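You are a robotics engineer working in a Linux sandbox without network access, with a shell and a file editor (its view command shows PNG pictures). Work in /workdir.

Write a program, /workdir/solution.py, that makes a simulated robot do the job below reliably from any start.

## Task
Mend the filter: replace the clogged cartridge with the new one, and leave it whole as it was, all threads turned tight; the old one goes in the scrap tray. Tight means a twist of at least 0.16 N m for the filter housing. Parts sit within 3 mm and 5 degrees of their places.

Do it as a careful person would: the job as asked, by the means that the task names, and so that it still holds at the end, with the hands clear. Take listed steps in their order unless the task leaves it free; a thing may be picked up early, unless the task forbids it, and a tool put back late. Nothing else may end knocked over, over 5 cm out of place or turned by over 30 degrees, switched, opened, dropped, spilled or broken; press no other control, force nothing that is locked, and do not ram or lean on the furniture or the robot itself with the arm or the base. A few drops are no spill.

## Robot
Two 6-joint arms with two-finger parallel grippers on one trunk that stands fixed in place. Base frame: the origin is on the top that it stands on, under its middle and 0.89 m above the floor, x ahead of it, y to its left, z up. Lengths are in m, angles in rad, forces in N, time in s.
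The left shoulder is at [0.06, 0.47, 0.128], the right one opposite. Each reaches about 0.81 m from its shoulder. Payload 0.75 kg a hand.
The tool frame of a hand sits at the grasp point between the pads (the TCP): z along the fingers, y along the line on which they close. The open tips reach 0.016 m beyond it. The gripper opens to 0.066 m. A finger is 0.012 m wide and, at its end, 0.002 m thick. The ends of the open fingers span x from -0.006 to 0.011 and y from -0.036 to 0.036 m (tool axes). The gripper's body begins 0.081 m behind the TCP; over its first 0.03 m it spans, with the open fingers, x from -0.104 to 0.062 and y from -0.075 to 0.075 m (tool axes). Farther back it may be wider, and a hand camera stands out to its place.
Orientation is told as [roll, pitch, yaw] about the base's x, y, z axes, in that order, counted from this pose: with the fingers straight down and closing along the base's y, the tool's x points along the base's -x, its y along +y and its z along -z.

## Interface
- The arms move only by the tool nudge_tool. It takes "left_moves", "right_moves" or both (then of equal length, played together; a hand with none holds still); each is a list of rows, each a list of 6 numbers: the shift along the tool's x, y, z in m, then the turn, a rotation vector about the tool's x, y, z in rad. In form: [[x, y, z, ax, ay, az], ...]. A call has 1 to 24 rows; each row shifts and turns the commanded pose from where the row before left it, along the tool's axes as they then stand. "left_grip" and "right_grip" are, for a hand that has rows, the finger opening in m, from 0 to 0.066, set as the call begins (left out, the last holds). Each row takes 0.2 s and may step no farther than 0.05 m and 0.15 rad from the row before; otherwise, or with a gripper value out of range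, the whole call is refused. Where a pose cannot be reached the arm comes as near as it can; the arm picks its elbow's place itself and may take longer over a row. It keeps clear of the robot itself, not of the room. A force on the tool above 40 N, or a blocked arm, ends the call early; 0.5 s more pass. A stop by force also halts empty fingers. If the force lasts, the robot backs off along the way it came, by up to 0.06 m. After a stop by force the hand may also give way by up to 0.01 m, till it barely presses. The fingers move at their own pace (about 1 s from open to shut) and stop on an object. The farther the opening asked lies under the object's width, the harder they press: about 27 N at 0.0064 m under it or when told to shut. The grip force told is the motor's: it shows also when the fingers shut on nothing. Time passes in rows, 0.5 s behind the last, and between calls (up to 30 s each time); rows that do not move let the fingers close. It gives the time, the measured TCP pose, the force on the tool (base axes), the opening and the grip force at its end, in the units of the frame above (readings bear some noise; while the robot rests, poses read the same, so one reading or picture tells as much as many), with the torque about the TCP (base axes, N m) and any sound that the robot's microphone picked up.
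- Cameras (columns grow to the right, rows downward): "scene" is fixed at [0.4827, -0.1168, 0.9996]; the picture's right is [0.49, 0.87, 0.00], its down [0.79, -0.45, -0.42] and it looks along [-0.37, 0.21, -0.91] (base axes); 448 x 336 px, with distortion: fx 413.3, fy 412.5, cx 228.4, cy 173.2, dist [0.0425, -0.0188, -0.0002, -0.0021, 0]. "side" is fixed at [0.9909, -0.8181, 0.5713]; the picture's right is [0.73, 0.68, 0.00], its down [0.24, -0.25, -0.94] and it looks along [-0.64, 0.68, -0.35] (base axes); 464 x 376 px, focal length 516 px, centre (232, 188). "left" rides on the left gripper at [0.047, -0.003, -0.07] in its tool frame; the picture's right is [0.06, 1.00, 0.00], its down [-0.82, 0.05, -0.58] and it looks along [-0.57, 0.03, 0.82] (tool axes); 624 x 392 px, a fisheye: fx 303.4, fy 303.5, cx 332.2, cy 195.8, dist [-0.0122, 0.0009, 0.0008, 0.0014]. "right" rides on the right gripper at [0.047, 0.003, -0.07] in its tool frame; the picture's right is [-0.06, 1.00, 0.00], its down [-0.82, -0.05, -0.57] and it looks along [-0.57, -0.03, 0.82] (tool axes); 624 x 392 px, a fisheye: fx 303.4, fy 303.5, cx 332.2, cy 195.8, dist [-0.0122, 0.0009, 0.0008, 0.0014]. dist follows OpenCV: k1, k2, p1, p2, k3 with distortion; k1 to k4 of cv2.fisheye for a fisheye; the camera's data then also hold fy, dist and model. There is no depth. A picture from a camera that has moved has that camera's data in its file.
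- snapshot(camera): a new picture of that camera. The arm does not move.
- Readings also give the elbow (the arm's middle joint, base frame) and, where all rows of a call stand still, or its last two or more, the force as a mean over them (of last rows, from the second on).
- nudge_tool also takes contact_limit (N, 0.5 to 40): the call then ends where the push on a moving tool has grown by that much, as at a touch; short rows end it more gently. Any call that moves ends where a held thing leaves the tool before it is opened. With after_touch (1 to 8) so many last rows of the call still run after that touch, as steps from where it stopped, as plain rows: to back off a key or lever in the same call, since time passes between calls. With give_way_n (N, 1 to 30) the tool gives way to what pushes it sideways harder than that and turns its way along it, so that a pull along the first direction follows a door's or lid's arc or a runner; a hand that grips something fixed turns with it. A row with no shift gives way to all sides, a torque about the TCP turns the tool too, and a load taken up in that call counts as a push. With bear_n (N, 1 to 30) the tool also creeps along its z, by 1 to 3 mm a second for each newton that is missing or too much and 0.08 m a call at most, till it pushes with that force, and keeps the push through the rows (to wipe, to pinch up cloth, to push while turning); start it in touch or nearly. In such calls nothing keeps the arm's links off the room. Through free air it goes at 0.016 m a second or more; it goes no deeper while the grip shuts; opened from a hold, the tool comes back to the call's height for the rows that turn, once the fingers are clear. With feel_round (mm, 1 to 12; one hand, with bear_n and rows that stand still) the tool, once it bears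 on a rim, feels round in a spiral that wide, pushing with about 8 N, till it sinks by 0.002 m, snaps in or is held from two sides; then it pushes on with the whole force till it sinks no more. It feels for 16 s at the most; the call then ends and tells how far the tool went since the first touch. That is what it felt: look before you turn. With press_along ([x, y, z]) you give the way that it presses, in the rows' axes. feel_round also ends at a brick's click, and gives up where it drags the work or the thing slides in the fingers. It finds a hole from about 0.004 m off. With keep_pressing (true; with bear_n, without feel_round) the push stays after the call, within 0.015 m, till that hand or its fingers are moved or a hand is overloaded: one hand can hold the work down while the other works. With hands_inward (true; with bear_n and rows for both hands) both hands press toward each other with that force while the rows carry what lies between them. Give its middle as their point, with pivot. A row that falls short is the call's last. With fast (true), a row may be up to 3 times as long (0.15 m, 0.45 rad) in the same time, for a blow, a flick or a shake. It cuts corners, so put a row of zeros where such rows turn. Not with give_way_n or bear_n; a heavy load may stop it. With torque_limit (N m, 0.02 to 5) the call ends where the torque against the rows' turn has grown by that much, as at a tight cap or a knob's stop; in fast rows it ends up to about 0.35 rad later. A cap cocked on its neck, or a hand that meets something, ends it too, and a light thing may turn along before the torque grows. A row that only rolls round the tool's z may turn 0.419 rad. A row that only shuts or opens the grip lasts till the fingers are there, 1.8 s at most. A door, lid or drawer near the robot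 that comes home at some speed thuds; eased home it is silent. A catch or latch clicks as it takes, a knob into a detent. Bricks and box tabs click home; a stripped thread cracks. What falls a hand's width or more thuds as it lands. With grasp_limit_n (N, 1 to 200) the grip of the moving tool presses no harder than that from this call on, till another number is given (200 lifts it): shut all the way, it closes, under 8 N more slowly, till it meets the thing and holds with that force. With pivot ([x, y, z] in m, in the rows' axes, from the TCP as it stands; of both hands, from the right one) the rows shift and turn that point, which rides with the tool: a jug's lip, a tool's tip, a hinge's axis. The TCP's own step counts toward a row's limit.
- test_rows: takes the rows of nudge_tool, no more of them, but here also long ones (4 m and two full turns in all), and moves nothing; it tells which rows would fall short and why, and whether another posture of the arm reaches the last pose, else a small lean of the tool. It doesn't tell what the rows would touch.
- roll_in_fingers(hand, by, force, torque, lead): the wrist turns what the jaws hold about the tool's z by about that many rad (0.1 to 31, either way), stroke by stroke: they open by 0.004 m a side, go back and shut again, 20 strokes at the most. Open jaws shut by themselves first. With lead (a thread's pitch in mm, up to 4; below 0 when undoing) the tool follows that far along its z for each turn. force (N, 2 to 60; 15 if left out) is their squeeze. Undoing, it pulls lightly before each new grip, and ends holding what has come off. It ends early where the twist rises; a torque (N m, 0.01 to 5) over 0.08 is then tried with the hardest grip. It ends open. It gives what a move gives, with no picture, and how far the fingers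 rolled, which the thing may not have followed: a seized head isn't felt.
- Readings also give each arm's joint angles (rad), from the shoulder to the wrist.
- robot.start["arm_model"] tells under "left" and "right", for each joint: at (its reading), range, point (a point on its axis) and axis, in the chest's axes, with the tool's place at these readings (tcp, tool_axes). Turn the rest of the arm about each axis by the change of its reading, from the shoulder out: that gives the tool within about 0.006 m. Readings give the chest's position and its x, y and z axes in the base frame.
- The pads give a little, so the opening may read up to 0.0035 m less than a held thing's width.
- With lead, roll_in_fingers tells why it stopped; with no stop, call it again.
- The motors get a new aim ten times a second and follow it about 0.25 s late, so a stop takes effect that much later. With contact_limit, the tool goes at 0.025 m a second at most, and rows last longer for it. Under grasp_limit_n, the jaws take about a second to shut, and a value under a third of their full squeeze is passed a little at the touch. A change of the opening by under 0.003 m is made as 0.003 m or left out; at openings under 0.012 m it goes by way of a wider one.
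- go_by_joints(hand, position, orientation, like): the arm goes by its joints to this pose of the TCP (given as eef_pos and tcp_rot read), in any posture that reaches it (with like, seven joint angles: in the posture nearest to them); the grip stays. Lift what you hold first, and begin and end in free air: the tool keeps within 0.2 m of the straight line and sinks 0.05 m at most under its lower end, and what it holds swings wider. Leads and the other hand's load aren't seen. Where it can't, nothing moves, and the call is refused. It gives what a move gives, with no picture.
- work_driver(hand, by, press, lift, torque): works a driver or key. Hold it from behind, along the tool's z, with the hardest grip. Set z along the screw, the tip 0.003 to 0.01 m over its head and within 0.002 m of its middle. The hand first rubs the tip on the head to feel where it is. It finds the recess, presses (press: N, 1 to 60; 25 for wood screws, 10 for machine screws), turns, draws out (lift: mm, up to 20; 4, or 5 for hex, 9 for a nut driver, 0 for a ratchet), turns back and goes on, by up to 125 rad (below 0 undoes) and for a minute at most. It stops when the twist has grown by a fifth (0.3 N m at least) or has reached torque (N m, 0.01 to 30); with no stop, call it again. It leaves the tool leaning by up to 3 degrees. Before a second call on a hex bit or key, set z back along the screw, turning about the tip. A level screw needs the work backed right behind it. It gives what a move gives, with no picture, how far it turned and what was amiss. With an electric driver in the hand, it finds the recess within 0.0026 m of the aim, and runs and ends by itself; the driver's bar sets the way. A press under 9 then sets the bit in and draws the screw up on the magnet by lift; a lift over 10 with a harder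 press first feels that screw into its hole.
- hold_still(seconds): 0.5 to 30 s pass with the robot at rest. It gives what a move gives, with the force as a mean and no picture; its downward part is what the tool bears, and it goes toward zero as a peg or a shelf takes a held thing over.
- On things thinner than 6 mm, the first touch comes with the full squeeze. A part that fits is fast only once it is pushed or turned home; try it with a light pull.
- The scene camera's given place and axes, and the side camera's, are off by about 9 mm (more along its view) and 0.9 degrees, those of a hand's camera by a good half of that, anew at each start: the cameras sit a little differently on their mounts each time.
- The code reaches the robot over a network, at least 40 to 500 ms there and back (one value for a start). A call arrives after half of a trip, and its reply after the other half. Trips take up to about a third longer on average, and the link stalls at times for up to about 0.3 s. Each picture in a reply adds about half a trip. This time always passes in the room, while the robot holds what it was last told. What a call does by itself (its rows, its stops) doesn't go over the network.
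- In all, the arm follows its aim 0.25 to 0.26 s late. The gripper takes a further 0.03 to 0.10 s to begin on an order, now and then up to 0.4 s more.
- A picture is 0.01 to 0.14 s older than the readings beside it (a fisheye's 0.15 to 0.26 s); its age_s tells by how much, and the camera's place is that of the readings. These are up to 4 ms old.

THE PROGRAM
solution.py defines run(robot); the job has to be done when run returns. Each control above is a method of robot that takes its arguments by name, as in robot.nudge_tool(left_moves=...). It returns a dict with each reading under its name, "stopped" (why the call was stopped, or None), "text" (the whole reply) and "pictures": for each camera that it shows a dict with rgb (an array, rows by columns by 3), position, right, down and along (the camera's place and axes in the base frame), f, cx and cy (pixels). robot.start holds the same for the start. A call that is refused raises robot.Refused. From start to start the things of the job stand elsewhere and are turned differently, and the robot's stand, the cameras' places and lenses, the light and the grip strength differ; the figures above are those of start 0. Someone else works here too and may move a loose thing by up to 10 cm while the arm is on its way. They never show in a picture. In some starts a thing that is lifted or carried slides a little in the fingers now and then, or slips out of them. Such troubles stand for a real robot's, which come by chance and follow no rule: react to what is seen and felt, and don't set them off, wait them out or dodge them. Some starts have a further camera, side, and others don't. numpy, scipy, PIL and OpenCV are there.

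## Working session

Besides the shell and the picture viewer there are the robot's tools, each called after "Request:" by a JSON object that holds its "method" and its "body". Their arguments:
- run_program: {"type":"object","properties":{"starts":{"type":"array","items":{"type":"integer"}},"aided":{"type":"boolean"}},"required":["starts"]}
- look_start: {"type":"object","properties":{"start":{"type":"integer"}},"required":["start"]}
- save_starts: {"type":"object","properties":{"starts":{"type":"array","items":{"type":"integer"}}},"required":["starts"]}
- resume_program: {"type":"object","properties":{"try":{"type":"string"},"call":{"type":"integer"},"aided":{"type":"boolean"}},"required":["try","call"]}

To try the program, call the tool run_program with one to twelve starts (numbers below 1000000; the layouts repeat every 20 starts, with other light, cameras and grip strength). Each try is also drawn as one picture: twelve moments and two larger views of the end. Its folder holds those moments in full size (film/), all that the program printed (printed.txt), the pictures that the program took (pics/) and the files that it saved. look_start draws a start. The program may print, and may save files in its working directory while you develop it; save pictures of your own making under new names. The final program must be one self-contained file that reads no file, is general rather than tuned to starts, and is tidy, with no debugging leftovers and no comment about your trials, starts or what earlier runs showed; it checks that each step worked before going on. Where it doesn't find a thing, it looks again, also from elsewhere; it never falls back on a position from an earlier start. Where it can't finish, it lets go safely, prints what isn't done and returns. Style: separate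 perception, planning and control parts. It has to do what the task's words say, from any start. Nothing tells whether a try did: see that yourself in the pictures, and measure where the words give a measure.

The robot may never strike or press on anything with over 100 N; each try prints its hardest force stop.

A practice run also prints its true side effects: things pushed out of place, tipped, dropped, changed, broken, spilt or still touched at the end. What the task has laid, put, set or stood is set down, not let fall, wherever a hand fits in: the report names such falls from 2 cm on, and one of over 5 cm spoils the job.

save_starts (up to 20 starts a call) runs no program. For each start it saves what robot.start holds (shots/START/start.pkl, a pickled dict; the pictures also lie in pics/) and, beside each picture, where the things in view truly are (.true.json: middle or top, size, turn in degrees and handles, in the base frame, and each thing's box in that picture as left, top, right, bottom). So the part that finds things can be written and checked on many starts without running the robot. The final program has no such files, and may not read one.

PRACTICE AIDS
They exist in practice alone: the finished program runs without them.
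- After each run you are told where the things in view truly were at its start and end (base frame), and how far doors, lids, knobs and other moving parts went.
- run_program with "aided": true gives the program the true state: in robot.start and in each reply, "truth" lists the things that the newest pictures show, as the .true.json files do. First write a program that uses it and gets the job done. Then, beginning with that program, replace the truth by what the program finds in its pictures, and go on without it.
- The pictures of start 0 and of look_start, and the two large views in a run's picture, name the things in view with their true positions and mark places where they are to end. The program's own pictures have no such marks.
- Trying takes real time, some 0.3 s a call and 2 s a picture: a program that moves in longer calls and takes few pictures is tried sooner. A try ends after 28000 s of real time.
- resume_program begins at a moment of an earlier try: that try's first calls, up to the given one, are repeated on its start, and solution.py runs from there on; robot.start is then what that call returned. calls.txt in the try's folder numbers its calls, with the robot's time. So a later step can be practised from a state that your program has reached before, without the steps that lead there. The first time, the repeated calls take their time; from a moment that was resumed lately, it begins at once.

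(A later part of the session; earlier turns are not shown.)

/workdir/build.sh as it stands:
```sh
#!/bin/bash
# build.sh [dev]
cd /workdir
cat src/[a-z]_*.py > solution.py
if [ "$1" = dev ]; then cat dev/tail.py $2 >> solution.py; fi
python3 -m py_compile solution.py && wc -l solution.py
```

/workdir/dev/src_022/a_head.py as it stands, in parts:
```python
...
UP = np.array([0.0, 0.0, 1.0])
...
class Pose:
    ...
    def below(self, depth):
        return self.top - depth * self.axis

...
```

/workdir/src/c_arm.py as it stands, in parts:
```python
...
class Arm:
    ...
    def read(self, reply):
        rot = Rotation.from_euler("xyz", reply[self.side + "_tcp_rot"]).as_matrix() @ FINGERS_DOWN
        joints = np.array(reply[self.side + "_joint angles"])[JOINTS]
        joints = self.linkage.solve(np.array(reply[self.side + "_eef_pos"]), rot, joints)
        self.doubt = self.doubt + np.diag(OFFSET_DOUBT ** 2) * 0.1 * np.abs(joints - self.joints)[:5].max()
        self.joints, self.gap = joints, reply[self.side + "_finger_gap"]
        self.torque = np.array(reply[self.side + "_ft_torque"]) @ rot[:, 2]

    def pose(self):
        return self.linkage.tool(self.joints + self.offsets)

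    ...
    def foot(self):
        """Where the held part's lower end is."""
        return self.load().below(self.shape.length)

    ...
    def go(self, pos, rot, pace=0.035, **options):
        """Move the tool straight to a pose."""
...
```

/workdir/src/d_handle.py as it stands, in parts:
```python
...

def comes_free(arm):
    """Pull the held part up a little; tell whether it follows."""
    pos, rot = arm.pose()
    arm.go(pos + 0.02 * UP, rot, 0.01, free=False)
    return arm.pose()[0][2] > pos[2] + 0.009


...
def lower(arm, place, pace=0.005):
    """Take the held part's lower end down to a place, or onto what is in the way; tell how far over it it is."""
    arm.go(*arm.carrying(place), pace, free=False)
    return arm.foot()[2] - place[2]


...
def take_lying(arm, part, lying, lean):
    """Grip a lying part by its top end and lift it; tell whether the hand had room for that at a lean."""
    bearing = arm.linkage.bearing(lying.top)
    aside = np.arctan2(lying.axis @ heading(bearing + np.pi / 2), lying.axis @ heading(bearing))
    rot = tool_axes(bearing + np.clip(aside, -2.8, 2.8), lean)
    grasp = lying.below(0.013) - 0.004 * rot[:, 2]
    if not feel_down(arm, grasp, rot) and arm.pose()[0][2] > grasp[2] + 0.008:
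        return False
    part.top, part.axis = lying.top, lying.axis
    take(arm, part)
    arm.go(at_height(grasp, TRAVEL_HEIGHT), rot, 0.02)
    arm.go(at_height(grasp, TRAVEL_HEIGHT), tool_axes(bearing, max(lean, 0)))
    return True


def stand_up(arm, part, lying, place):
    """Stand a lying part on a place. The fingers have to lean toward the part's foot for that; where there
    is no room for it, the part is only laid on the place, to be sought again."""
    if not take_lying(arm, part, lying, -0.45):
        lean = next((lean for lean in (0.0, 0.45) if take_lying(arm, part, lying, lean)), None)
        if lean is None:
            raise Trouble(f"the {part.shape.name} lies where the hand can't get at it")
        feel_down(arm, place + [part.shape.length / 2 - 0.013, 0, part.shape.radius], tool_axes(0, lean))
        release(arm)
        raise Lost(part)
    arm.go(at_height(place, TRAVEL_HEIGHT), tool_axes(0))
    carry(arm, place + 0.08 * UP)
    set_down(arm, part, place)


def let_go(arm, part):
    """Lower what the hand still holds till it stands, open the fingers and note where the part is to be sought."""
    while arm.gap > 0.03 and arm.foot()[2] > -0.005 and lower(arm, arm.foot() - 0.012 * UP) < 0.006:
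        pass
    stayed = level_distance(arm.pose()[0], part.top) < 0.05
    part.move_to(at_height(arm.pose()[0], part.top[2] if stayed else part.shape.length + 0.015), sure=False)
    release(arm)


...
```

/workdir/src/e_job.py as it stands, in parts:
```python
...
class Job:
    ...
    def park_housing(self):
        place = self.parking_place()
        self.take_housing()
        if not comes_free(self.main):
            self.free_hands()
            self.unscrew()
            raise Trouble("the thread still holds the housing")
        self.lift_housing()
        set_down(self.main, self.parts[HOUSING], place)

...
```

Request:
{"method": "run_program", "body": {"starts": [2,3,5,8,10,13], "aided": true}}

```text
start 2: the program ran to its end; ended at 501 s after 226 calls; force stops 0; side effects: wf housing on the floor; picture: runs/027_start2/film.png
truly, at the start (base frame, m): water filter base middle [0.187, -0.016, 0.098], turned -121.0 degrees; new cartridge middle [0.153, -0.269, 0.057], turned -86.0 degrees; filter housing middle [0.211, 0.023, 0.093], turned -121.0 degrees; scrap top [0.196, 0.263, 0.004], turned -63.0 degrees; water filter leaflet middle [0.471, -0.077, 0.133], turned -79.0 degrees; scrap tray middle [0.196, 0.263, 0.015], turned -63.0 degrees; blue saucer tray middle [0.191, -0.266, 0.006], turned -86.0 degrees
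truly, at the end (base frame, m): water filter base middle [0.187, -0.016, 0.098], turned -121.0 degrees; new cartridge middle [0.153, -0.269, 0.057], turned -86.0 degrees; filter housing middle [-0.15, 0.449, -0.859], turned -166.0 degrees; clogged cartridge middle [0.211, 0.023, 0.078], turned -121.0 degrees; scrap top [0.198, 0.265, 0.004], turned -62.0 degrees; scrap tray middle [0.198, 0.265, 0.015], turned -62.0 degrees; blue saucer tray middle [0.191, -0.266, 0.006], turned -86.0 degrees
trouble at call 107 tipped over for practice
trouble at call 124 the housing can't be found
trouble at call 184 the fingers have missed the housing
trouble at call 197 the left arm was stopped: out of reach
trouble at call 203 the left arm was stopped: out of reach
trouble at call 209 the left arm was stopped: out of reach
trouble at call 215 the left arm was stopped: out of reach
trouble at call 221 the left arm was stopped: out of reach
Stopped: the left arm was stopped: out of reach. Not done: take the housing off; put the clogged cartridge in the scrap tray; fit the new cartridge; put the housing back; turn the housing tight.
calls 226 pics 34 t 501.2

start 3: the program ran to its end; ended at 624 s after 270 calls; force stops 0; side effects: none; picture: runs/027_start3/film.png
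truly, at the start (base frame, m): water filter base middle [0.266, -0.043, 0.098], turned -78.0 degrees; new cartridge middle [0.08, -0.284, 0.057], turned -119.0 degrees; filter housing middle [0.257, 0.002, 0.093], turned -78.0 degrees; scrap top [0.081, 0.223, 0.004], turned -70.0 degrees; water filter leaflet middle [0.494, -0.124, 0.133], turned -94.0 degrees; blue saucer tray middle [0.113, -0.303, 0.006], turned -119.0 degrees; scrap tray middle [0.081, 0.223, 0.015], turned -70.0 degrees
truly, at the end (base frame, m): water filter base middle [0.266, -0.043, 0.098], turned -78.0 degrees; new cartridge middle [0.08, -0.284, 0.057], turned -119.0 degrees; filter housing middle [0.245, 0.175, 0.068], turned -24.0 degrees; clogged cartridge middle [0.1, 0.213, 0.025], turned 49.0 degrees; scrap top [0.078, 0.221, 0.004], turned -71.0 degrees; blue saucer tray middle [0.113, -0.303, 0.006], turned -119.0 degrees; water filter leaflet middle [0.494, -0.124, 0.133], turned -94.0 degrees; scrap tray middle [0.078, 0.221, 0.015], turned -71.0 degrees; yoghurt maker base middle [0.595, 0.33, 0.653], turned -90.0 degrees
trouble at call 96 tipped over for practice
trouble at call 113 the housing can't be found
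trouble at call 138 the fingers have missed the housing
trouble at call 154 the housing can't be found
trouble at call 231 tipped over for practice
trouble at call 248 the clogged cartridge can't be found
Traceback (most recent call last):
  File "solution.py", line 1339, in run
    trouble = job.attempt(step)
  File "solution.py", line 1031, in attempt
    return step()
  File "solution.py", line 1450, in _end
    def _end(s): raise SystemError("enough")
                 ^^^^^^^^^^^^^^^^^^^^^^^^^^^
SystemError: enough
calls 270 pics 54 t 623.6

start 5: the program ran to its end; ended at 1518 s after 529 calls; force stops 0; side effects: wf old on the floor; wf scrap was pushed out of place; picture: runs/027_start5/film.png
truly, at the start (base frame, m): water filter base middle [0.178, -0.013, 0.098], turned -123.0 degrees; new cartridge middle [0.034, -0.246, 0.057], turned -85.0 degrees; filter housing middle [0.203, 0.026, 0.093], turned -123.0 degrees; scrap top [0.128, 0.257, 0.004], turned -61.0 degrees; water filter leaflet middle [0.463, -0.021, 0.133], turned -91.0 degrees; scrap tray middle [0.128, 0.257, 0.015], turned -61.0 degrees; blue saucer tray middle [0.072, -0.243, 0.006], turned -85.0 degrees
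truly, at the end (base frame, m): water filter base middle [0.178, -0.013, 0.098], turned -123.0 degrees; new cartridge middle [0.034, -0.246, 0.057], turned -85.0 degrees; filter housing middle [0.274, 0.154, 0.068], turned 157.0 degrees; scrap top [0.076, 0.271, 0.004], turned -75.0 degrees; scrap tray middle [0.076, 0.271, 0.015], turned -75.0 degrees; water filter leaflet middle [0.496, -0.02, 0.133], turned -98.0 degrees; blue saucer tray middle [0.072, -0.243, 0.006], turned -85.0 degrees
trouble at call 103 tipped over for practice
trouble at call 119 the housing can't be found
trouble at call 155 the housing can't be found
trouble at call 191 the housing can't be found
trouble at call 214 the fingers have missed the housing
trouble at call 236 the housing can't be found
trouble at call 259 the fingers have missed the housing
trouble at call 316 tipped over for practice
trouble at call 333 the clogged cartridge can't be found
trouble at call 365 the clogged cartridge can't be found
trouble at call 397 the clogged cartridge can't be found
trouble at call 429 the clogged cartridge can't be found
trouble at call 461 the clogged cartridge can't be found
trouble at call 493 the clogged cartridge can't be found
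trouble at call 525 the clogged cartridge can't be found
Stopped: the clogged cartridge can't be found. Not done: put the clogged cartridge in the scrap tray; fit the new cartridge; put the housing back; turn the housing tight.
calls 529 pics 112 t 1518.1

start 8: the program ran to its end; ended at 899 s after 321 calls; force stops 0; side effects: none; picture: runs/027_start8/film.png
truly, at the start (base frame, m): water filter base middle [0.262, -0.024, 0.098], turned -82.0 degrees; new cartridge middle [0.155, -0.275, 0.057], turned -120.0 degrees; filter housing middle [0.255, 0.022, 0.093], turned -82.0 degrees; scrap top [0.171, 0.239, 0.004], turned -92.0 degrees; water filter leaflet middle [0.492, -0.077, 0.133], turned -88.0 degrees; blue saucer tray middle [0.188, -0.294, 0.006], turned -120.0 degrees; scrap tray middle [0.171, 0.239, 0.015], turned -92.0 degrees
truly, at the end (base frame, m): water filter base middle [0.262, -0.024, 0.098], turned -82.0 degrees; new cartridge middle [0.155, -0.275, 0.057], turned -120.0 degrees; filter housing middle [0.114, 0.088, 0.068], turned -60.0 degrees; clogged cartridge middle [0.189, 0.269, 0.025], turned -15.0 degrees; scrap top [0.177, 0.25, 0.004], turned -94.0 degrees; blue saucer tray middle [0.188, -0.294, 0.006], turned -120.0 degrees; scrap tray middle [0.177, 0.25, 0.015], turned -94.0 degrees
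trouble at call 108 tipped over for practice
trouble at call 125 the housing can't be found
trouble at call 208 the housing can't be found
trouble at call 286 tipped over for practice
trouble at call 302 the clogged cartridge can't be found
Traceback (most recent call last):
  File "solution.py", line 1339, in run
    trouble = job.attempt(step)
  File "solution.py", line 1031, in attempt
    return step()
  File "solution.py", line 1450, in _end
    def _end(s): raise SystemError("enough")
                 ^^^^^^^^^^^^^^^^^^^^^^^^^^^
SystemError: enough
calls 321 pics 56 t 898.5

start 10: the program ran to its end; ended at 517 s after 232 calls; force stops 0; side effects: none; picture: runs/027_start10/film.png
truly, at the start (base frame, m): water filter base middle [0.184, 0.032, 0.098], turned 106.0 degrees; new cartridge middle [0.161, 0.271, 0.057], turned 97.0 degrees; filter housing middle [0.197, -0.012, 0.093], turned 106.0 degrees; scrap top [0.058, -0.241, 0.004], turned 100.0 degrees; blue saucer tray middle [0.123, 0.266, 0.006], turned 97.0 degrees; scrap tray middle [0.058, -0.241, 0.015], turned 100.0 degrees
truly, at the end (base frame, m): water filter base middle [0.184, 0.032, 0.098], turned 106.0 degrees; new cartridge middle [0.161, 0.271, 0.057], turned 97.0 degrees; filter housing middle [0.217, -0.139, 0.068], turned 1.0 degrees; clogged cartridge middle [0.054, -0.217, 0.057], turned 31.0 degrees; scrap top [0.058, -0.241, 0.004], turned 100.0 degrees; blue saucer tray middle [0.123, 0.266, 0.006], turned 97.0 degrees; scrap tray middle [0.058, -0.241, 0.015], turned 100.0 degrees
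trouble at call 101 tipped over for practice
trouble at call 118 the housing can't be found
trouble at call 194 tipped over for practice
Traceback (most recent call last):
  File "solution.py", line 1339, in run
    trouble = job.attempt(step)
  File "solution.py", line 1031, in attempt
    return step()
  File "solution.py", line 1450, in _end
    def _end(s): raise SystemError("enough")
                 ^^^^^^^^^^^^^^^^^^^^^^^^^^^
SystemError: enough
calls 232 pics 49 t 516.6

start 13: the program ran to its end; ended at 634 s after 263 calls; force stops 0; side effects: none; picture: runs/027_start13/film.png
truly, at the start (base frame, m): water filter base middle [0.158, -0.035, 0.098], turned -108.0 degrees; new cartridge middle [0.081, -0.28, 0.057], turned -74.0 degrees; filter housing middle [0.171, 0.009, 0.093], turned -108.0 degrees; scrap top [0.17, 0.238, 0.004], turned -53.0 degrees; water filter leaflet middle [0.431, 0.035, 0.133], turned -99.0 degrees; scrap tray middle [0.17, 0.238, 0.015], turned -53.0 degrees; blue saucer tray middle [0.117, -0.27, 0.006], turned -74.0 degrees
truly, at the end (base frame, m): water filter base middle [0.158, -0.035, 0.098], turned -108.0 degrees; new cartridge middle [0.081, -0.28, 0.057], turned -74.0 degrees; filter housing middle [0.028, 0.098, 0.031], turned -153.0 degrees; clogged cartridge middle [0.171, 0.009, 0.078], turned -108.0 degrees; scrap top [0.17, 0.238, 0.004], turned -53.0 degrees; scrap tray middle [0.17, 0.238, 0.015], turned -53.0 degrees; blue saucer tray middle [0.117, -0.27, 0.006], turned -74.0 degrees; water filter leaflet middle [0.431, 0.035, 0.133], turned -99.0 degrees
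trouble at call 95 the housing has slipped out of the fingers
trouble at call 121 tipped over for practice
trouble at call 138 the housing can't be found
trouble at call 169 the housing lies where the hand can't get at it
trouble at call 183 the housing can't be found
trouble at call 214 the housing lies where the hand can't get at it
trouble at call 228 the housing can't be found
trouble at call 259 the housing lies where the hand can't get at it
Stopped: the housing lies where the hand can't get at it. Not done: take the housing off; put the clogged cartridge in the scrap tray; fit the new cartridge; put the housing back; turn the housing tight.
calls 263 pics 46 t 634.2
```

```bash
cd /workdir && grep -h -B6 "missed the" runs/027_start[235]/trace.txt | grep -v "feel_down/go n[0-9]*   p" | cut -c1-210; sed -n '/missed the/,$p' runs/027_start2/trace.txt | cut -c1-220 | sed -n '1,40p' | grep -v " fit "
```

```text
#178 t426 l take_lying/feel_down/go n34  {'contact_limit': 16} p [39.6, 275.8, 44.0] gap 65.9 Fz 3.5 Tz -0.01 STOP out of reach ["left joints allow a turn about the tool's z of: [0.0, 0.0]"]
#183 t445 l take_lying/feel_down/go n34  {'contact_limit': 16} p [34.4, 276.1, 31.0] gap 65.9 Fz 3.8 Tz -0.06  
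#184 t446 l take_lying/take/grip n1 0  p [34.5, 276.3, 30.6] gap 59.0 Fz 3.1 Tz -0.00  
!!!!! TROUBLE the fingers have missed the housing
--
   pic26 lying housing sup 0.67 flipped 0.13 top [227.3, 257.7, 30.4] axis [-0.16  0.99 -0.03] ([0.236, 0.188, 0.031], 90, 'err', [2.5, 2.7, 1.6])
#137 t284 l take_lying/feel_down/go n34  {'contact_limit': 16} p [230.5, 242.4, 35.4] gap 65.8 Fz 3.0 Tz -0.01  
#138 t286 l take_lying/take/grip n1 0  p [230.0, 241.8, 35.3] gap 60.5 Fz 2.8 Tz -0.01  
!!!!! TROUBLE the fingers have missed the housing
--
   pic33 lying housing sup 0.65 flipped 0.13 top [340.2, 148.8, 31.1] axis [ 1.   -0.01 -0.01] ([0.269, 0.155, 0.031], 90, 'err', [3.2, -5.8, 0.4])
#213 t514 l take_lying/feel_down/go n33  {'contact_limit': 16} p [323.4, 149.5, 39.3] gap 66.0 Fz 7.0 Tz -0.04  
#214 t515 l take_lying/take/grip n1 0  p [323.0, 149.6, 39.1] gap 60.5 Fz 7.7 Tz -0.02  
!!!!! TROUBLE the fingers have missed the housing
--
   pic41 lying housing sup 0.54 flipped 0.09 top [303.7, 165.2, 32.1] axis [ 0.98  0.   -0.19] ([0.237, 0.169, 0.031], 90, 'err', [0.0, -4.1, 14.3])
#258 t647 l take_lying/feel_down/go n33  {'contact_limit': 16} p [291.8, 168.7, 41.6] gap 66.0 Fz 3.0 Tz -0.07  
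#259 t649 l take_lying/take/grip n1 0  p [291.7, 168.8, 41.5] gap 60.5 Fz 3.7 Tz -0.08  
!!!!! TROUBLE the fingers have missed the housing
!!!!! TROUBLE the fingers have missed the housing
#187 t459 l let_go/lower/go n53   p [-54.9, 187.7, 130.4] foot [-52.2, 186.4, 8.6] Fz 0.2 Tz -0.03  
#188 t461 l let_go/lower/go n8   p [-57.4, 185.9, 119.5] foot [-53.6, 184.3, -2.3] Fz 6.5 Tz 0.15  
#189 t463 l let_go/lower/go n8   p [-59.8, 184.7, 118.2] foot [-53.1, 181.2, -3.4] Fz 20.0 Tz 0.38  
#190 t465 l let_go/release/grip n1 0.066  p [-60.0, 185.0, 118.3] gap 65.9 Fz -0.3 Tz -0.06  ['heard: thud, thud']
#191 t467 l let_go/release/go n8   p [-61.0, 184.0, 152.7] gap 65.9 Fz -4.5 Tz 0.09  ['heard: thud, thud']
#192 t468 l attempt/free_hands/grip n1 0.066  p [-61.1, 184.0, 152.8] gap 65.9 Fz -4.5 Tz 0.09  
#193 t469 l attempt/free_hands/go n10   p [-61.2, 183.9, 153.0] gap 65.9 Fz -4.7 Tz 0.08 STOP out of reach ["left joints allow a turn about the tool's z of: [5.76, -0.349]"]
#194 t470 l attempt/free_hands/grip n1 0.066  p [-61.3, 183.9, 153.1] gap 65.9 Fz -3.7 Tz 0.05  
#195 t471 r attempt/free_hands/grip n1 0.066  p [301.4, -421.7, 330.3] gap 65.9 Fz -0.6 Tz 0.01  
#196 t472 r attempt/free_hands/go n4   p [301.4, -421.7, 330.3] gap 65.9 Fz -1.5 Tz -0.01  
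===== park_housing call 196
#197 t473 l spot/travel/go n9   p [-61.7, 184.1, 158.4] gap 65.9 Fz -5.0 Tz 0.05 STOP out of reach ["left joints allow a turn about the tool's z of: [5.76, -0.349]"]
!!!!! TROUBLE the left arm was stopped: out of reach
#198 t474 l attempt/free_hands/grip n1 0.066  p [-61.8, 184.1, 158.5] gap 65.9 Fz -4.0 Tz 0.03  
#199 t475 l attempt/free_hands/go n9   p [-61.9, 184.3, 164.4] gap 65.9 Fz -4.8 Tz 0.12 STOP out of reach ["left joints allow a turn about the tool's z of: [5.76, -0.349]"]
#200 t476 l attempt/free_hands/grip n1 0.066  p [-62.1, 184.3, 164.5] gap 65.9 Fz -4.0 Tz 0.12  
#201 t477 r attempt/free_hands/grip n1 0.066  p [301.4, -421.7, 330.3] gap 65.9 Fz 0.0 Tz 0.01  
#202 t478 r attempt/free_hands/go n4   p [301.4, -421.7, 330.3] gap 65.9 Fz -0.7 Tz 0.02  
===== park_housing call 202
#203 t479 l spot/travel/go n8   p [-61.9, 184.7, 170.8] gap 65.9 Fz -4.1 Tz 0.08 STOP out of reach ["left joints allow a turn about the tool's z of: [5.76, -0.349]"]
!!!!! TROUBLE the left arm was stopped: out of reach
#204 t480 l attempt/free_hands/grip n1 0.066  p [-61.9, 184.7, 170.9] gap 65.9 Fz -4.6 Tz 0.07  
#205 t481 l attempt/free_hands/go n8   p [-62.8, 185.1, 176.0] gap 65.9 Fz -5.2 Tz 0.06 STOP out of reach ["left joints allow a turn about the tool's z of: [5.76, -0.349]"]
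#206 t482 l attempt/free_hands/grip n1 0.066  p [-63.3, 185.3, 177.0] gap 65.9 Fz -4.2 Tz 0.07  
#207 t482 r attempt/free_hands/grip n1 0.066  p [301.4, -421.7, 330.3] gap 65.9 Fz -0.4 Tz -0.02  
#208 t484 r attempt/free_hands/go n4   p [301.4, -421.7, 330.3] gap 65.9 Fz -0.5 Tz -0.00  
===== park_housing call 208
#209 t485 l spot/travel/go n8   p [-63.2, 185.6, 181.5] gap 65.9 Fz -5.0 Tz 0.07 STOP out of reach ["left joints allow a turn about the tool's z of: [5.76, -0.349]"]
!!!!! TROUBLE the left arm was stopped: out of reach
#210 t486 l attempt/free_hands/grip n1 0.066  p [-63.4, 185.5, 181.6] gap 65.9 Fz -4.4 Tz 0.06  
#211 t487 l attempt/free_hands/go n7   p [-62.9, 185.4, 188.8] gap 65.9 Fz -3.8 Tz 0.12 STOP out of reach ["left joints allow a turn about the tool's z of: [5.76, -0.349]"]
#212 t487 l attempt/free_hands/grip n1 0.066  p [-63.0, 185.4, 188.9] gap 65.9 Fz -4.0 Tz 0.12  
#213 t488 r attempt/free_hands/grip n1 0.066  p [301.4, -421.7, 330.3] gap 65.9 Fz -0.3 Tz -0.03  
#214 t490 r attempt/free_hands/go n4   p [301.4, -421.7, 330.3] gap 65.9 Fz 0.3 Tz -0.06  
===== park_housing call 214
#215 t491 l spot/travel/go n7   p [-63.0, 185.2, 194.6] gap 65.9 Fz -5.0 Tz 0.13 STOP out of reach ["left joints allow a turn about the tool's z of: [5.76, -0.349]"]
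!!!!! TROUBLE the left arm was stopped: out of reach
#216 t492 l attempt/free_hands/grip n1 0.066  p [-63.6, 184.9, 195.2] gap 65.9 Fz -4.0 Tz 0.05  
#217 t493 l attempt/free_hands/go n7   p [-62.7, 186.3, 201.9] gap 65.9 Fz -3.2 Tz 0.09 STOP out of reach ["left joints allow a turn about the tool's z of: [5.76, -0.349]"]
```

```bash
cd /workdir && python3 - <<'E'
p='src/d_handle.py'; s=open(p).read()
s=s.replace('''def comes_free(arm):
    """Pull the held part up a little; tell whether it follows."""
    pos, rot = arm.pose()
    arm.go(pos + 0.02 * UP, rot, 0.01, free=False)
    return arm.pose()[0][2] > pos[2] + 0.009
''','''def follows(arm, rise):
    """Raise or lower the held part a little; tell whether it is free to go."""
    pos, rot = arm.pose()
    arm.go(pos + rise * UP, rot, abs(rise) / 2, free=False)
    return (arm.pose()[0][2] - pos[2]) / rise > 0.45
''')
s=s.replace("and lower(arm, arm.foot() - 0.012 * UP) < 0.006:","and follows(arm, -0.012):")
s=s.replace("grasp = lying.below(0.013) - 0.004 * rot[:, 2]","grasp = lying.below(0.008) - 0.004 * rot[:, 2]")
s=s.replace("[part.shape.length / 2 - 0.013, 0, part.shape.radius]","[0.4 * part.shape.length, 0, part.shape.radius]")
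open(p,'w').write(s)
p='src/e_job.py'; s=open(p).read()
s=s.replace("if not comes_free(self.main):","if not follows(self.main, 0.02):")
open(p,'w').write(s)
E
./build.sh dev
```

```text
1431 solution.py
```

Request:
{"method": "run_program", "body": {"starts": [40,41,42,43,44,45,46,47,48,49,50,51], "aided": true}}

```text
start 40: the program ran to its end; ended at 1325 s after 516 calls; force stops 0; side effects: none; picture: runs/028_start40/film.png
truly, at the start (base frame, m): water filter base middle [0.204, 0.009, 0.098], turned 99.0 degrees; new cartridge middle [0.124, 0.279, 0.057], turned 98.0 degrees; filter housing middle [0.212, -0.037, 0.093], turned 99.0 degrees; scrap top [0.075, -0.234, 0.004], turned 81.0 degrees; scrap tray middle [0.075, -0.234, 0.015], turned 81.0 degrees; blue saucer tray middle [0.086, 0.273, 0.006], turned 98.0 degrees
truly, at the end (base frame, m): water filter base middle [0.204, 0.009, 0.098], turned 99.0 degrees; new cartridge middle [0.285, -0.131, 0.033], turned 27.0 degrees; filter housing middle [0.209, -0.181, 0.068], turned -155.0 degrees; clogged cartridge middle [0.059, -0.223, 0.057], turned 120.0 degrees; scrap top [0.075, -0.234, 0.004], turned 81.0 degrees; scrap tray middle [0.075, -0.234, 0.015], turned 81.0 degrees; blue saucer tray middle [0.087, 0.273, 0.006], turned 98.0 degrees
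truly, parts that move: pizza box left back ear turns from 90 (shut) to 0 (open) degrees: 0 at the start, 0 to 0 on the way, 0 at the end; pizza box left lid wing turns from 90 (shut) to 0 (open) degrees: 0 at the start, 0 to 0 on the way, 0 at the end; pizza box left side turns from 90 (shut) to 0 (open) degrees: 0 at the start, 0 to 0 on the way, 0 at the end
trouble at call 148 the new cartridge has slipped out of the fingers
trouble at call 164 the new cartridge can't be found
trouble at call 217 the new cartridge can't be found
trouble at call 278 the new cartridge can't be found
trouble at call 407 the new cartridge doesn't go into the neck
trouble at call 478 the new cartridge doesn't sit in the neck
trouble at call 493 the fingers have missed the new cartridge
trouble at call 510 the fingers have missed the new cartridge
Stopped: the fingers have missed the new cartridge. Not done: fit the new cartridge; put the housing back; turn the housing tight.
calls 516 pics 117 t 1324.5

start 41: the program ran to its end; ended at 613 s after 348 calls; force stops 0; side effects: none; picture: runs/028_start41/film.png
truly, at the start (base frame, m): water filter base middle [0.148, -0.011, 0.098], turned -77.0 degrees; new cartridge middle [0.042, -0.251, 0.057], turned -97.0 degrees; filter housing middle [0.138, 0.034, 0.093], turned -77.0 degrees; scrap top [0.121, 0.268, 0.004], turned -68.0 degrees; water filter leaflet middle [0.368, -0.096, 0.133], turned -93.0 degrees; scrap tray middle [0.121, 0.268, 0.015], turned -68.0 degrees; blue saucer tray middle [0.079, -0.255, 0.006], turned -97.0 degrees
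truly, at the end (base frame, m): water filter base middle [0.147, -0.011, 0.098], turned -78.0 degrees; new cartridge middle [0.138, 0.035, 0.078], turned -22.0 degrees; filter housing middle [0.137, 0.035, 0.093], turned 151.0 degrees; clogged cartridge middle [0.126, 0.264, 0.057], turned -70.0 degrees; scrap top [0.121, 0.268, 0.004], turned -68.0 degrees; scrap tray middle [0.121, 0.268, 0.015], turned -68.0 degrees; water filter leaflet middle [0.368, -0.096, 0.133], turned -93.0 degrees; blue saucer tray middle [0.079, -0.255, 0.006], turned -97.0 degrees
The filter has its new cartridge and is tight; the old one is in the scrap tray.
calls 348 pics 66 t 612.9

start 42: the program ran to its end; ended at 629 s after 347 calls; force stops 0; side effects: none; picture: runs/028_start42/film.png
truly, at the start (base frame, m): water filter base middle [0.187, -0.016, 0.098], turned -121.0 degrees; new cartridge middle [0.154, -0.269, 0.057], turned -86.0 degrees; filter housing middle [0.211, 0.023, 0.093], turned -121.0 degrees; scrap top [0.196, 0.263, 0.004], turned -63.0 degrees; water filter leaflet middle [0.471, -0.076, 0.133], turned -79.0 degrees; scrap tray middle [0.196, 0.263, 0.015], turned -63.0 degrees; blue saucer tray middle [0.191, -0.266, 0.006], turned -86.0 degrees
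truly, at the end (base frame, m): water filter base middle [0.187, -0.016, 0.098], turned -121.0 degrees; new cartridge middle [0.211, 0.024, 0.078], turned -9.0 degrees; filter housing middle [0.211, 0.024, 0.093], turned 14.0 degrees; clogged cartridge middle [0.187, 0.266, 0.057], turned -123.0 degrees; scrap top [0.196, 0.263, 0.004], turned -63.0 degrees; scrap tray middle [0.196, 0.263, 0.015], turned -63.0 degrees; blue saucer tray middle [0.191, -0.266, 0.006], turned -86.0 degrees
trouble at call 113 the clogged cartridge has slipped out of the fingers
The filter has its new cartridge and is tight; the old one is in the scrap tray.
calls 347 pics 65 t 628.5

start 43: the program ran to its end; ended at 696 s after 374 calls; force stops 0; side effects: none; picture: runs/028_start43/film.png
truly, at the start (base frame, m): water filter base middle [0.266, -0.044, 0.098], turned -78.0 degrees; new cartridge middle [0.08, -0.284, 0.057], turned -119.0 degrees; filter housing middle [0.257, 0.001, 0.093], turned -78.0 degrees; scrap top [0.081, 0.223, 0.004], turned -70.0 degrees; water filter leaflet middle [0.494, -0.125, 0.133], turned -95.0 degrees; blue saucer tray middle [0.113, -0.303, 0.006], turned -119.0 degrees; scrap tray middle [0.081, 0.223, 0.015], turned -70.0 degrees
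truly, at the end (base frame, m): water filter base middle [0.267, -0.043, 0.098], turned -77.0 degrees; new cartridge middle [0.257, 0.002, 0.078], turned -56.0 degrees; filter housing middle [0.257, 0.002, 0.093], turned 31.0 degrees; clogged cartridge middle [0.086, 0.208, 0.057], turned -95.0 degrees; scrap top [0.081, 0.223, 0.004], turned -70.0 degrees; blue saucer tray middle [0.113, -0.303, 0.006], turned -119.0 degrees; scrap tray middle [0.081, 0.223, 0.015], turned -70.0 degrees; water filter leaflet middle [0.494, -0.125, 0.133], turned -95.0 degrees
The filter has its new cartridge and is tight; the old one is in the scrap tray.
calls 374 pics 66 t 695.9

start 44: the program ran to its end; ended at 566 s after 346 calls; force stops 0; side effects: none; picture: runs/028_start44/film.png
truly, at the start (base frame, m): water filter base middle [0.171, -0.019, 0.098], turned -74.0 degrees; new cartridge middle [0.043, -0.297, 0.057], turned -80.0 degrees; filter housing middle [0.158, 0.026, 0.093], turned -74.0 degrees; scrap top [0.044, 0.25, 0.004], turned -71.0 degrees; water filter leaflet middle [0.452, -0.06, 0.133], turned -72.0 degrees; blue saucer tray middle [0.08, -0.291, 0.006], turned -80.0 degrees; scrap tray middle [0.044, 0.25, 0.015], turned -71.0 degrees
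truly, at the end (base frame, m): water filter base middle [0.171, -0.019, 0.098], turned -74.0 degrees; new cartridge middle [0.159, 0.026, 0.078], turned 0.0 degrees; filter housing middle [0.158, 0.026, 0.093], turned 52.0 degrees; clogged cartridge middle [0.051, 0.237, 0.057], turned -89.0 degrees; scrap top [0.044, 0.25, 0.004], turned -71.0 degrees; blue saucer tray middle [0.08, -0.291, 0.006], turned -80.0 degrees
The filter has its new cartridge and is tight; the old one is in the scrap tray.
calls 346 pics 64 t 565.9

start 45: the program ran to its end; ended at 571 s after 353 calls; force stops 0; side effects: none; picture: runs/028_start45/film.png
truly, at the start (base frame, m): water filter base middle [0.178, -0.013, 0.098], turned -123.0 degrees; new cartridge middle [0.034, -0.246, 0.057], turned -85.0 degrees; filter housing middle [0.203, 0.026, 0.093], turned -123.0 degrees; scrap top [0.128, 0.257, 0.004], turned -61.0 degrees; water filter leaflet middle [0.463, -0.021, 0.133], turned -91.0 degrees; scrap tray middle [0.128, 0.257, 0.015], turned -61.0 degrees; blue saucer tray middle [0.072, -0.243, 0.006], turned -85.0 degrees
truly, at the end (base frame, m): water filter base middle [0.178, -0.013, 0.098], turned -123.0 degrees; new cartridge middle [0.203, 0.026, 0.078], turned -10.0 degrees; filter housing middle [0.203, 0.026, 0.093], turned 6.0 degrees; clogged cartridge middle [0.134, 0.244, 0.057], turned -123.0 degrees; scrap top [0.128, 0.257, 0.004], turned -61.0 degrees; scrap tray middle [0.128, 0.257, 0.015], turned -61.0 degrees; blue saucer tray middle [0.072, -0.243, 0.006], turned -85.0 degrees
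The filter has its new cartridge and is tight; the old one is in the scrap tray.
calls 353 pics 62 t 571.0

start 46: the program ran to its end; ended at 580 s after 334 calls; force stops 0; side effects: none; picture: runs/028_start46/film.png
truly, at the start (base frame, m): water filter base middle [0.175, -0.009, 0.098], turned -107.0 degrees; new cartridge middle [0.06, -0.271, 0.057], turned -111.0 degrees; filter housing middle [0.188, 0.035, 0.093], turned -107.0 degrees; scrap top [0.151, 0.252, 0.004], turned -60.0 degrees; water filter leaflet middle [0.424, -0.112, 0.133], turned -97.0 degrees; scrap tray middle [0.151, 0.252, 0.015], turned -60.0 degrees; blue saucer tray middle [0.095, -0.284, 0.006], turned -111.0 degrees
truly, at the end (base frame, m): water filter base middle [0.175, -0.009, 0.098], turned -107.0 degrees; new cartridge middle [0.188, 0.035, 0.078], turned -37.0 degrees; filter housing middle [0.188, 0.035, 0.093], turned 18.0 degrees; clogged cartridge middle [0.144, 0.262, 0.057], turned -102.0 degrees; scrap top [0.151, 0.252, 0.004], turned -60.0 degrees; scrap tray middle [0.151, 0.252, 0.015], turned -60.0 degrees; blue saucer tray middle [0.095, -0.284, 0.006], turned -111.0 degrees; water filter leaflet middle [0.424, -0.112, 0.133], turned -97.0 degrees
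The filter has its new cartridge and is tight; the old one is in the scrap tray.
calls 334 pics 60 t 580.4

start 47: the program ran to its end; ended at 669 s after 362 calls; force stops 0; side effects: none; picture: runs/028_start47/film.png
truly, at the start (base frame, m): water filter base middle [0.185, 0.029, 0.098], turned 99.0 degrees; new cartridge middle [0.176, 0.265, 0.057], turned 75.0 degrees; filter housing middle [0.192, -0.016, 0.093], turned 99.0 degrees; scrap top [0.074, -0.234, 0.004], turned 93.0 degrees; scrap tray middle [0.074, -0.234, 0.015], turned 93.0 degrees; blue saucer tray middle [0.14, 0.274, 0.006], turned 75.0 degrees
truly, at the end (base frame, m): water filter base middle [0.185, 0.029, 0.098], turned 99.0 degrees; new cartridge middle [0.193, -0.017, 0.078], turned 1.0 degrees; filter housing middle [0.193, -0.016, 0.093], turned -131.0 degrees; clogged cartridge middle [0.072, -0.223, 0.057], turned 116.0 degrees; scrap top [0.074, -0.233, 0.004], turned 93.0 degrees; blue saucer tray middle [0.14, 0.274, 0.006], turned 75.0 degrees; scrap tray middle [0.074, -0.233, 0.015], turned 93.0 degrees
trouble at call 153 the new cartridge has slipped out of the fingers
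The filter has its new cartridge and is tight; the old one is in the scrap tray.
calls 362 pics 69 t 668.5

start 48: the program ran to its end; ended at 684 s after 355 calls; force stops 0; side effects: none; picture: runs/028_start48/film.png
truly, at the start (base frame, m): water filter base middle [0.262, -0.024, 0.098], turned -82.0 degrees; new cartridge middle [0.155, -0.275, 0.057], turned -120.0 degrees; filter housing middle [0.255, 0.022, 0.093], turned -82.0 degrees; scrap top [0.171, 0.239, 0.004], turned -92.0 degrees; water filter leaflet middle [0.492, -0.077, 0.133], turned -88.0 degrees; scrap tray middle [0.171, 0.239, 0.015], turned -92.0 degrees; blue saucer tray middle [0.188, -0.294, 0.006], turned -120.0 degrees
truly, at the end (base frame, m): water filter base middle [0.262, -0.024, 0.098], turned -82.0 degrees; new cartridge middle [0.256, 0.022, 0.078], turned -51.0 degrees; filter housing middle [0.255, 0.022, 0.093], turned 45.0 degrees; clogged cartridge middle [0.167, 0.228, 0.057], turned -81.0 degrees; scrap top [0.171, 0.239, 0.004], turned -92.0 degrees; blue saucer tray middle [0.188, -0.294, 0.006], turned -120.0 degrees; scrap tray middle [0.171, 0.239, 0.015], turned -92.0 degrees
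The filter has its new cartridge and is tight; the old one is in the scrap tray.
calls 355 pics 63 t 684.2

start 49: the program ran to its end; ended at 574 s after 354 calls; force stops 0; side effects: none; picture: runs/028_start49/film.png
truly, at the start (base frame, m): water filter base middle [0.142, 0.04, 0.098], turned 95.0 degrees; new cartridge middle [0.109, 0.282, 0.057], turned 78.0 degrees; filter housing middle [0.146, -0.006, 0.093], turned 95.0 degrees; scrap top [0.147, -0.257, 0.004], turned 77.0 degrees; scrap tray middle [0.147, -0.257, 0.015], turned 77.0 degrees; blue saucer tray middle [0.072, 0.289, 0.006], turned 78.0 degrees
truly, at the end (base frame, m): water filter base middle [0.142, 0.04, 0.098], turned 95.0 degrees; new cartridge middle [0.146, -0.006, 0.078], turned -2.0 degrees; filter housing middle [0.146, -0.006, 0.093], turned -138.0 degrees; clogged cartridge middle [0.15, -0.242, 0.057], turned 85.0 degrees; scrap top [0.147, -0.257, 0.004], turned 77.0 degrees; scrap tray middle [0.147, -0.257, 0.015], turned 77.0 degrees; blue saucer tray middle [0.072, 0.289, 0.006], turned 78.0 degrees
The filter has its new cartridge and is tight; the old one is in the scrap tray.
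calls 354 pics 61 t 573.9

start 50: the program ran to its end; ended at 615 s after 352 calls; force stops 0; side effects: none; picture: runs/028_start50/film.png
truly, at the start (base frame, m): water filter base middle [0.184, 0.032, 0.098], turned 106.0 degrees; new cartridge middle [0.161, 0.271, 0.057], turned 97.0 degrees; filter housing middle [0.197, -0.012, 0.093], turned 106.0 degrees; scrap top [0.058, -0.241, 0.004], turned 100.0 degrees; blue saucer tray middle [0.123, 0.266, 0.006], turned 97.0 degrees; scrap tray middle [0.058, -0.241, 0.015], turned 100.0 degrees
truly, at the end (base frame, m): water filter base middle [0.185, 0.032, 0.098], turned 106.0 degrees; new cartridge middle [0.198, -0.013, 0.078], turned 22.0 degrees; filter housing middle [0.197, -0.013, 0.093], turned -130.0 degrees; clogged cartridge middle [0.067, -0.232, 0.057], turned 122.0 degrees; scrap top [0.058, -0.241, 0.004], turned 100.0 degrees; blue saucer tray middle [0.123, 0.266, 0.006], turned 97.0 degrees; scrap tray middle [0.058, -0.241, 0.015], turned 100.0 degrees
The filter has its new cartridge and is tight; the old one is in the scrap tray.
calls 352 pics 64 t 614.8

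start 51: the program ran to its end; ended at 661 s after 404 calls; force stops 0; side effects: none; picture: runs/028_start51/film.png
truly, at the start (base frame, m): water filter base middle [0.186, 0.033, 0.098], turned 81.0 degrees; new cartridge middle [0.125, 0.259, 0.057], turned 80.0 degrees; filter housing middle [0.179, -0.012, 0.093], turned 81.0 degrees; scrap top [0.097, -0.231, 0.004], turned 77.0 degrees; blue saucer tray middle [0.088, 0.265, 0.006], turned 80.0 degrees; scrap tray middle [0.097, -0.231, 0.015], turned 77.0 degrees
truly, at the end (base frame, m): water filter base middle [0.186, 0.033, 0.098], turned 81.0 degrees; new cartridge middle [0.18, -0.013, 0.078], turned 2.0 degrees; filter housing middle [0.179, -0.012, 0.093], turned -157.0 degrees; clogged cartridge middle [0.118, -0.241, 0.057], turned 83.0 degrees; scrap top [0.097, -0.231, 0.004], turned 77.0 degrees; blue saucer tray middle [0.088, 0.265, 0.006], turned 80.0 degrees; scrap tray middle [0.097, -0.231, 0.015], turned 77.0 degrees
The filter has its new cartridge and is tight; the old one is in the scrap tray.
calls 404 pics 76 t 660.6
```

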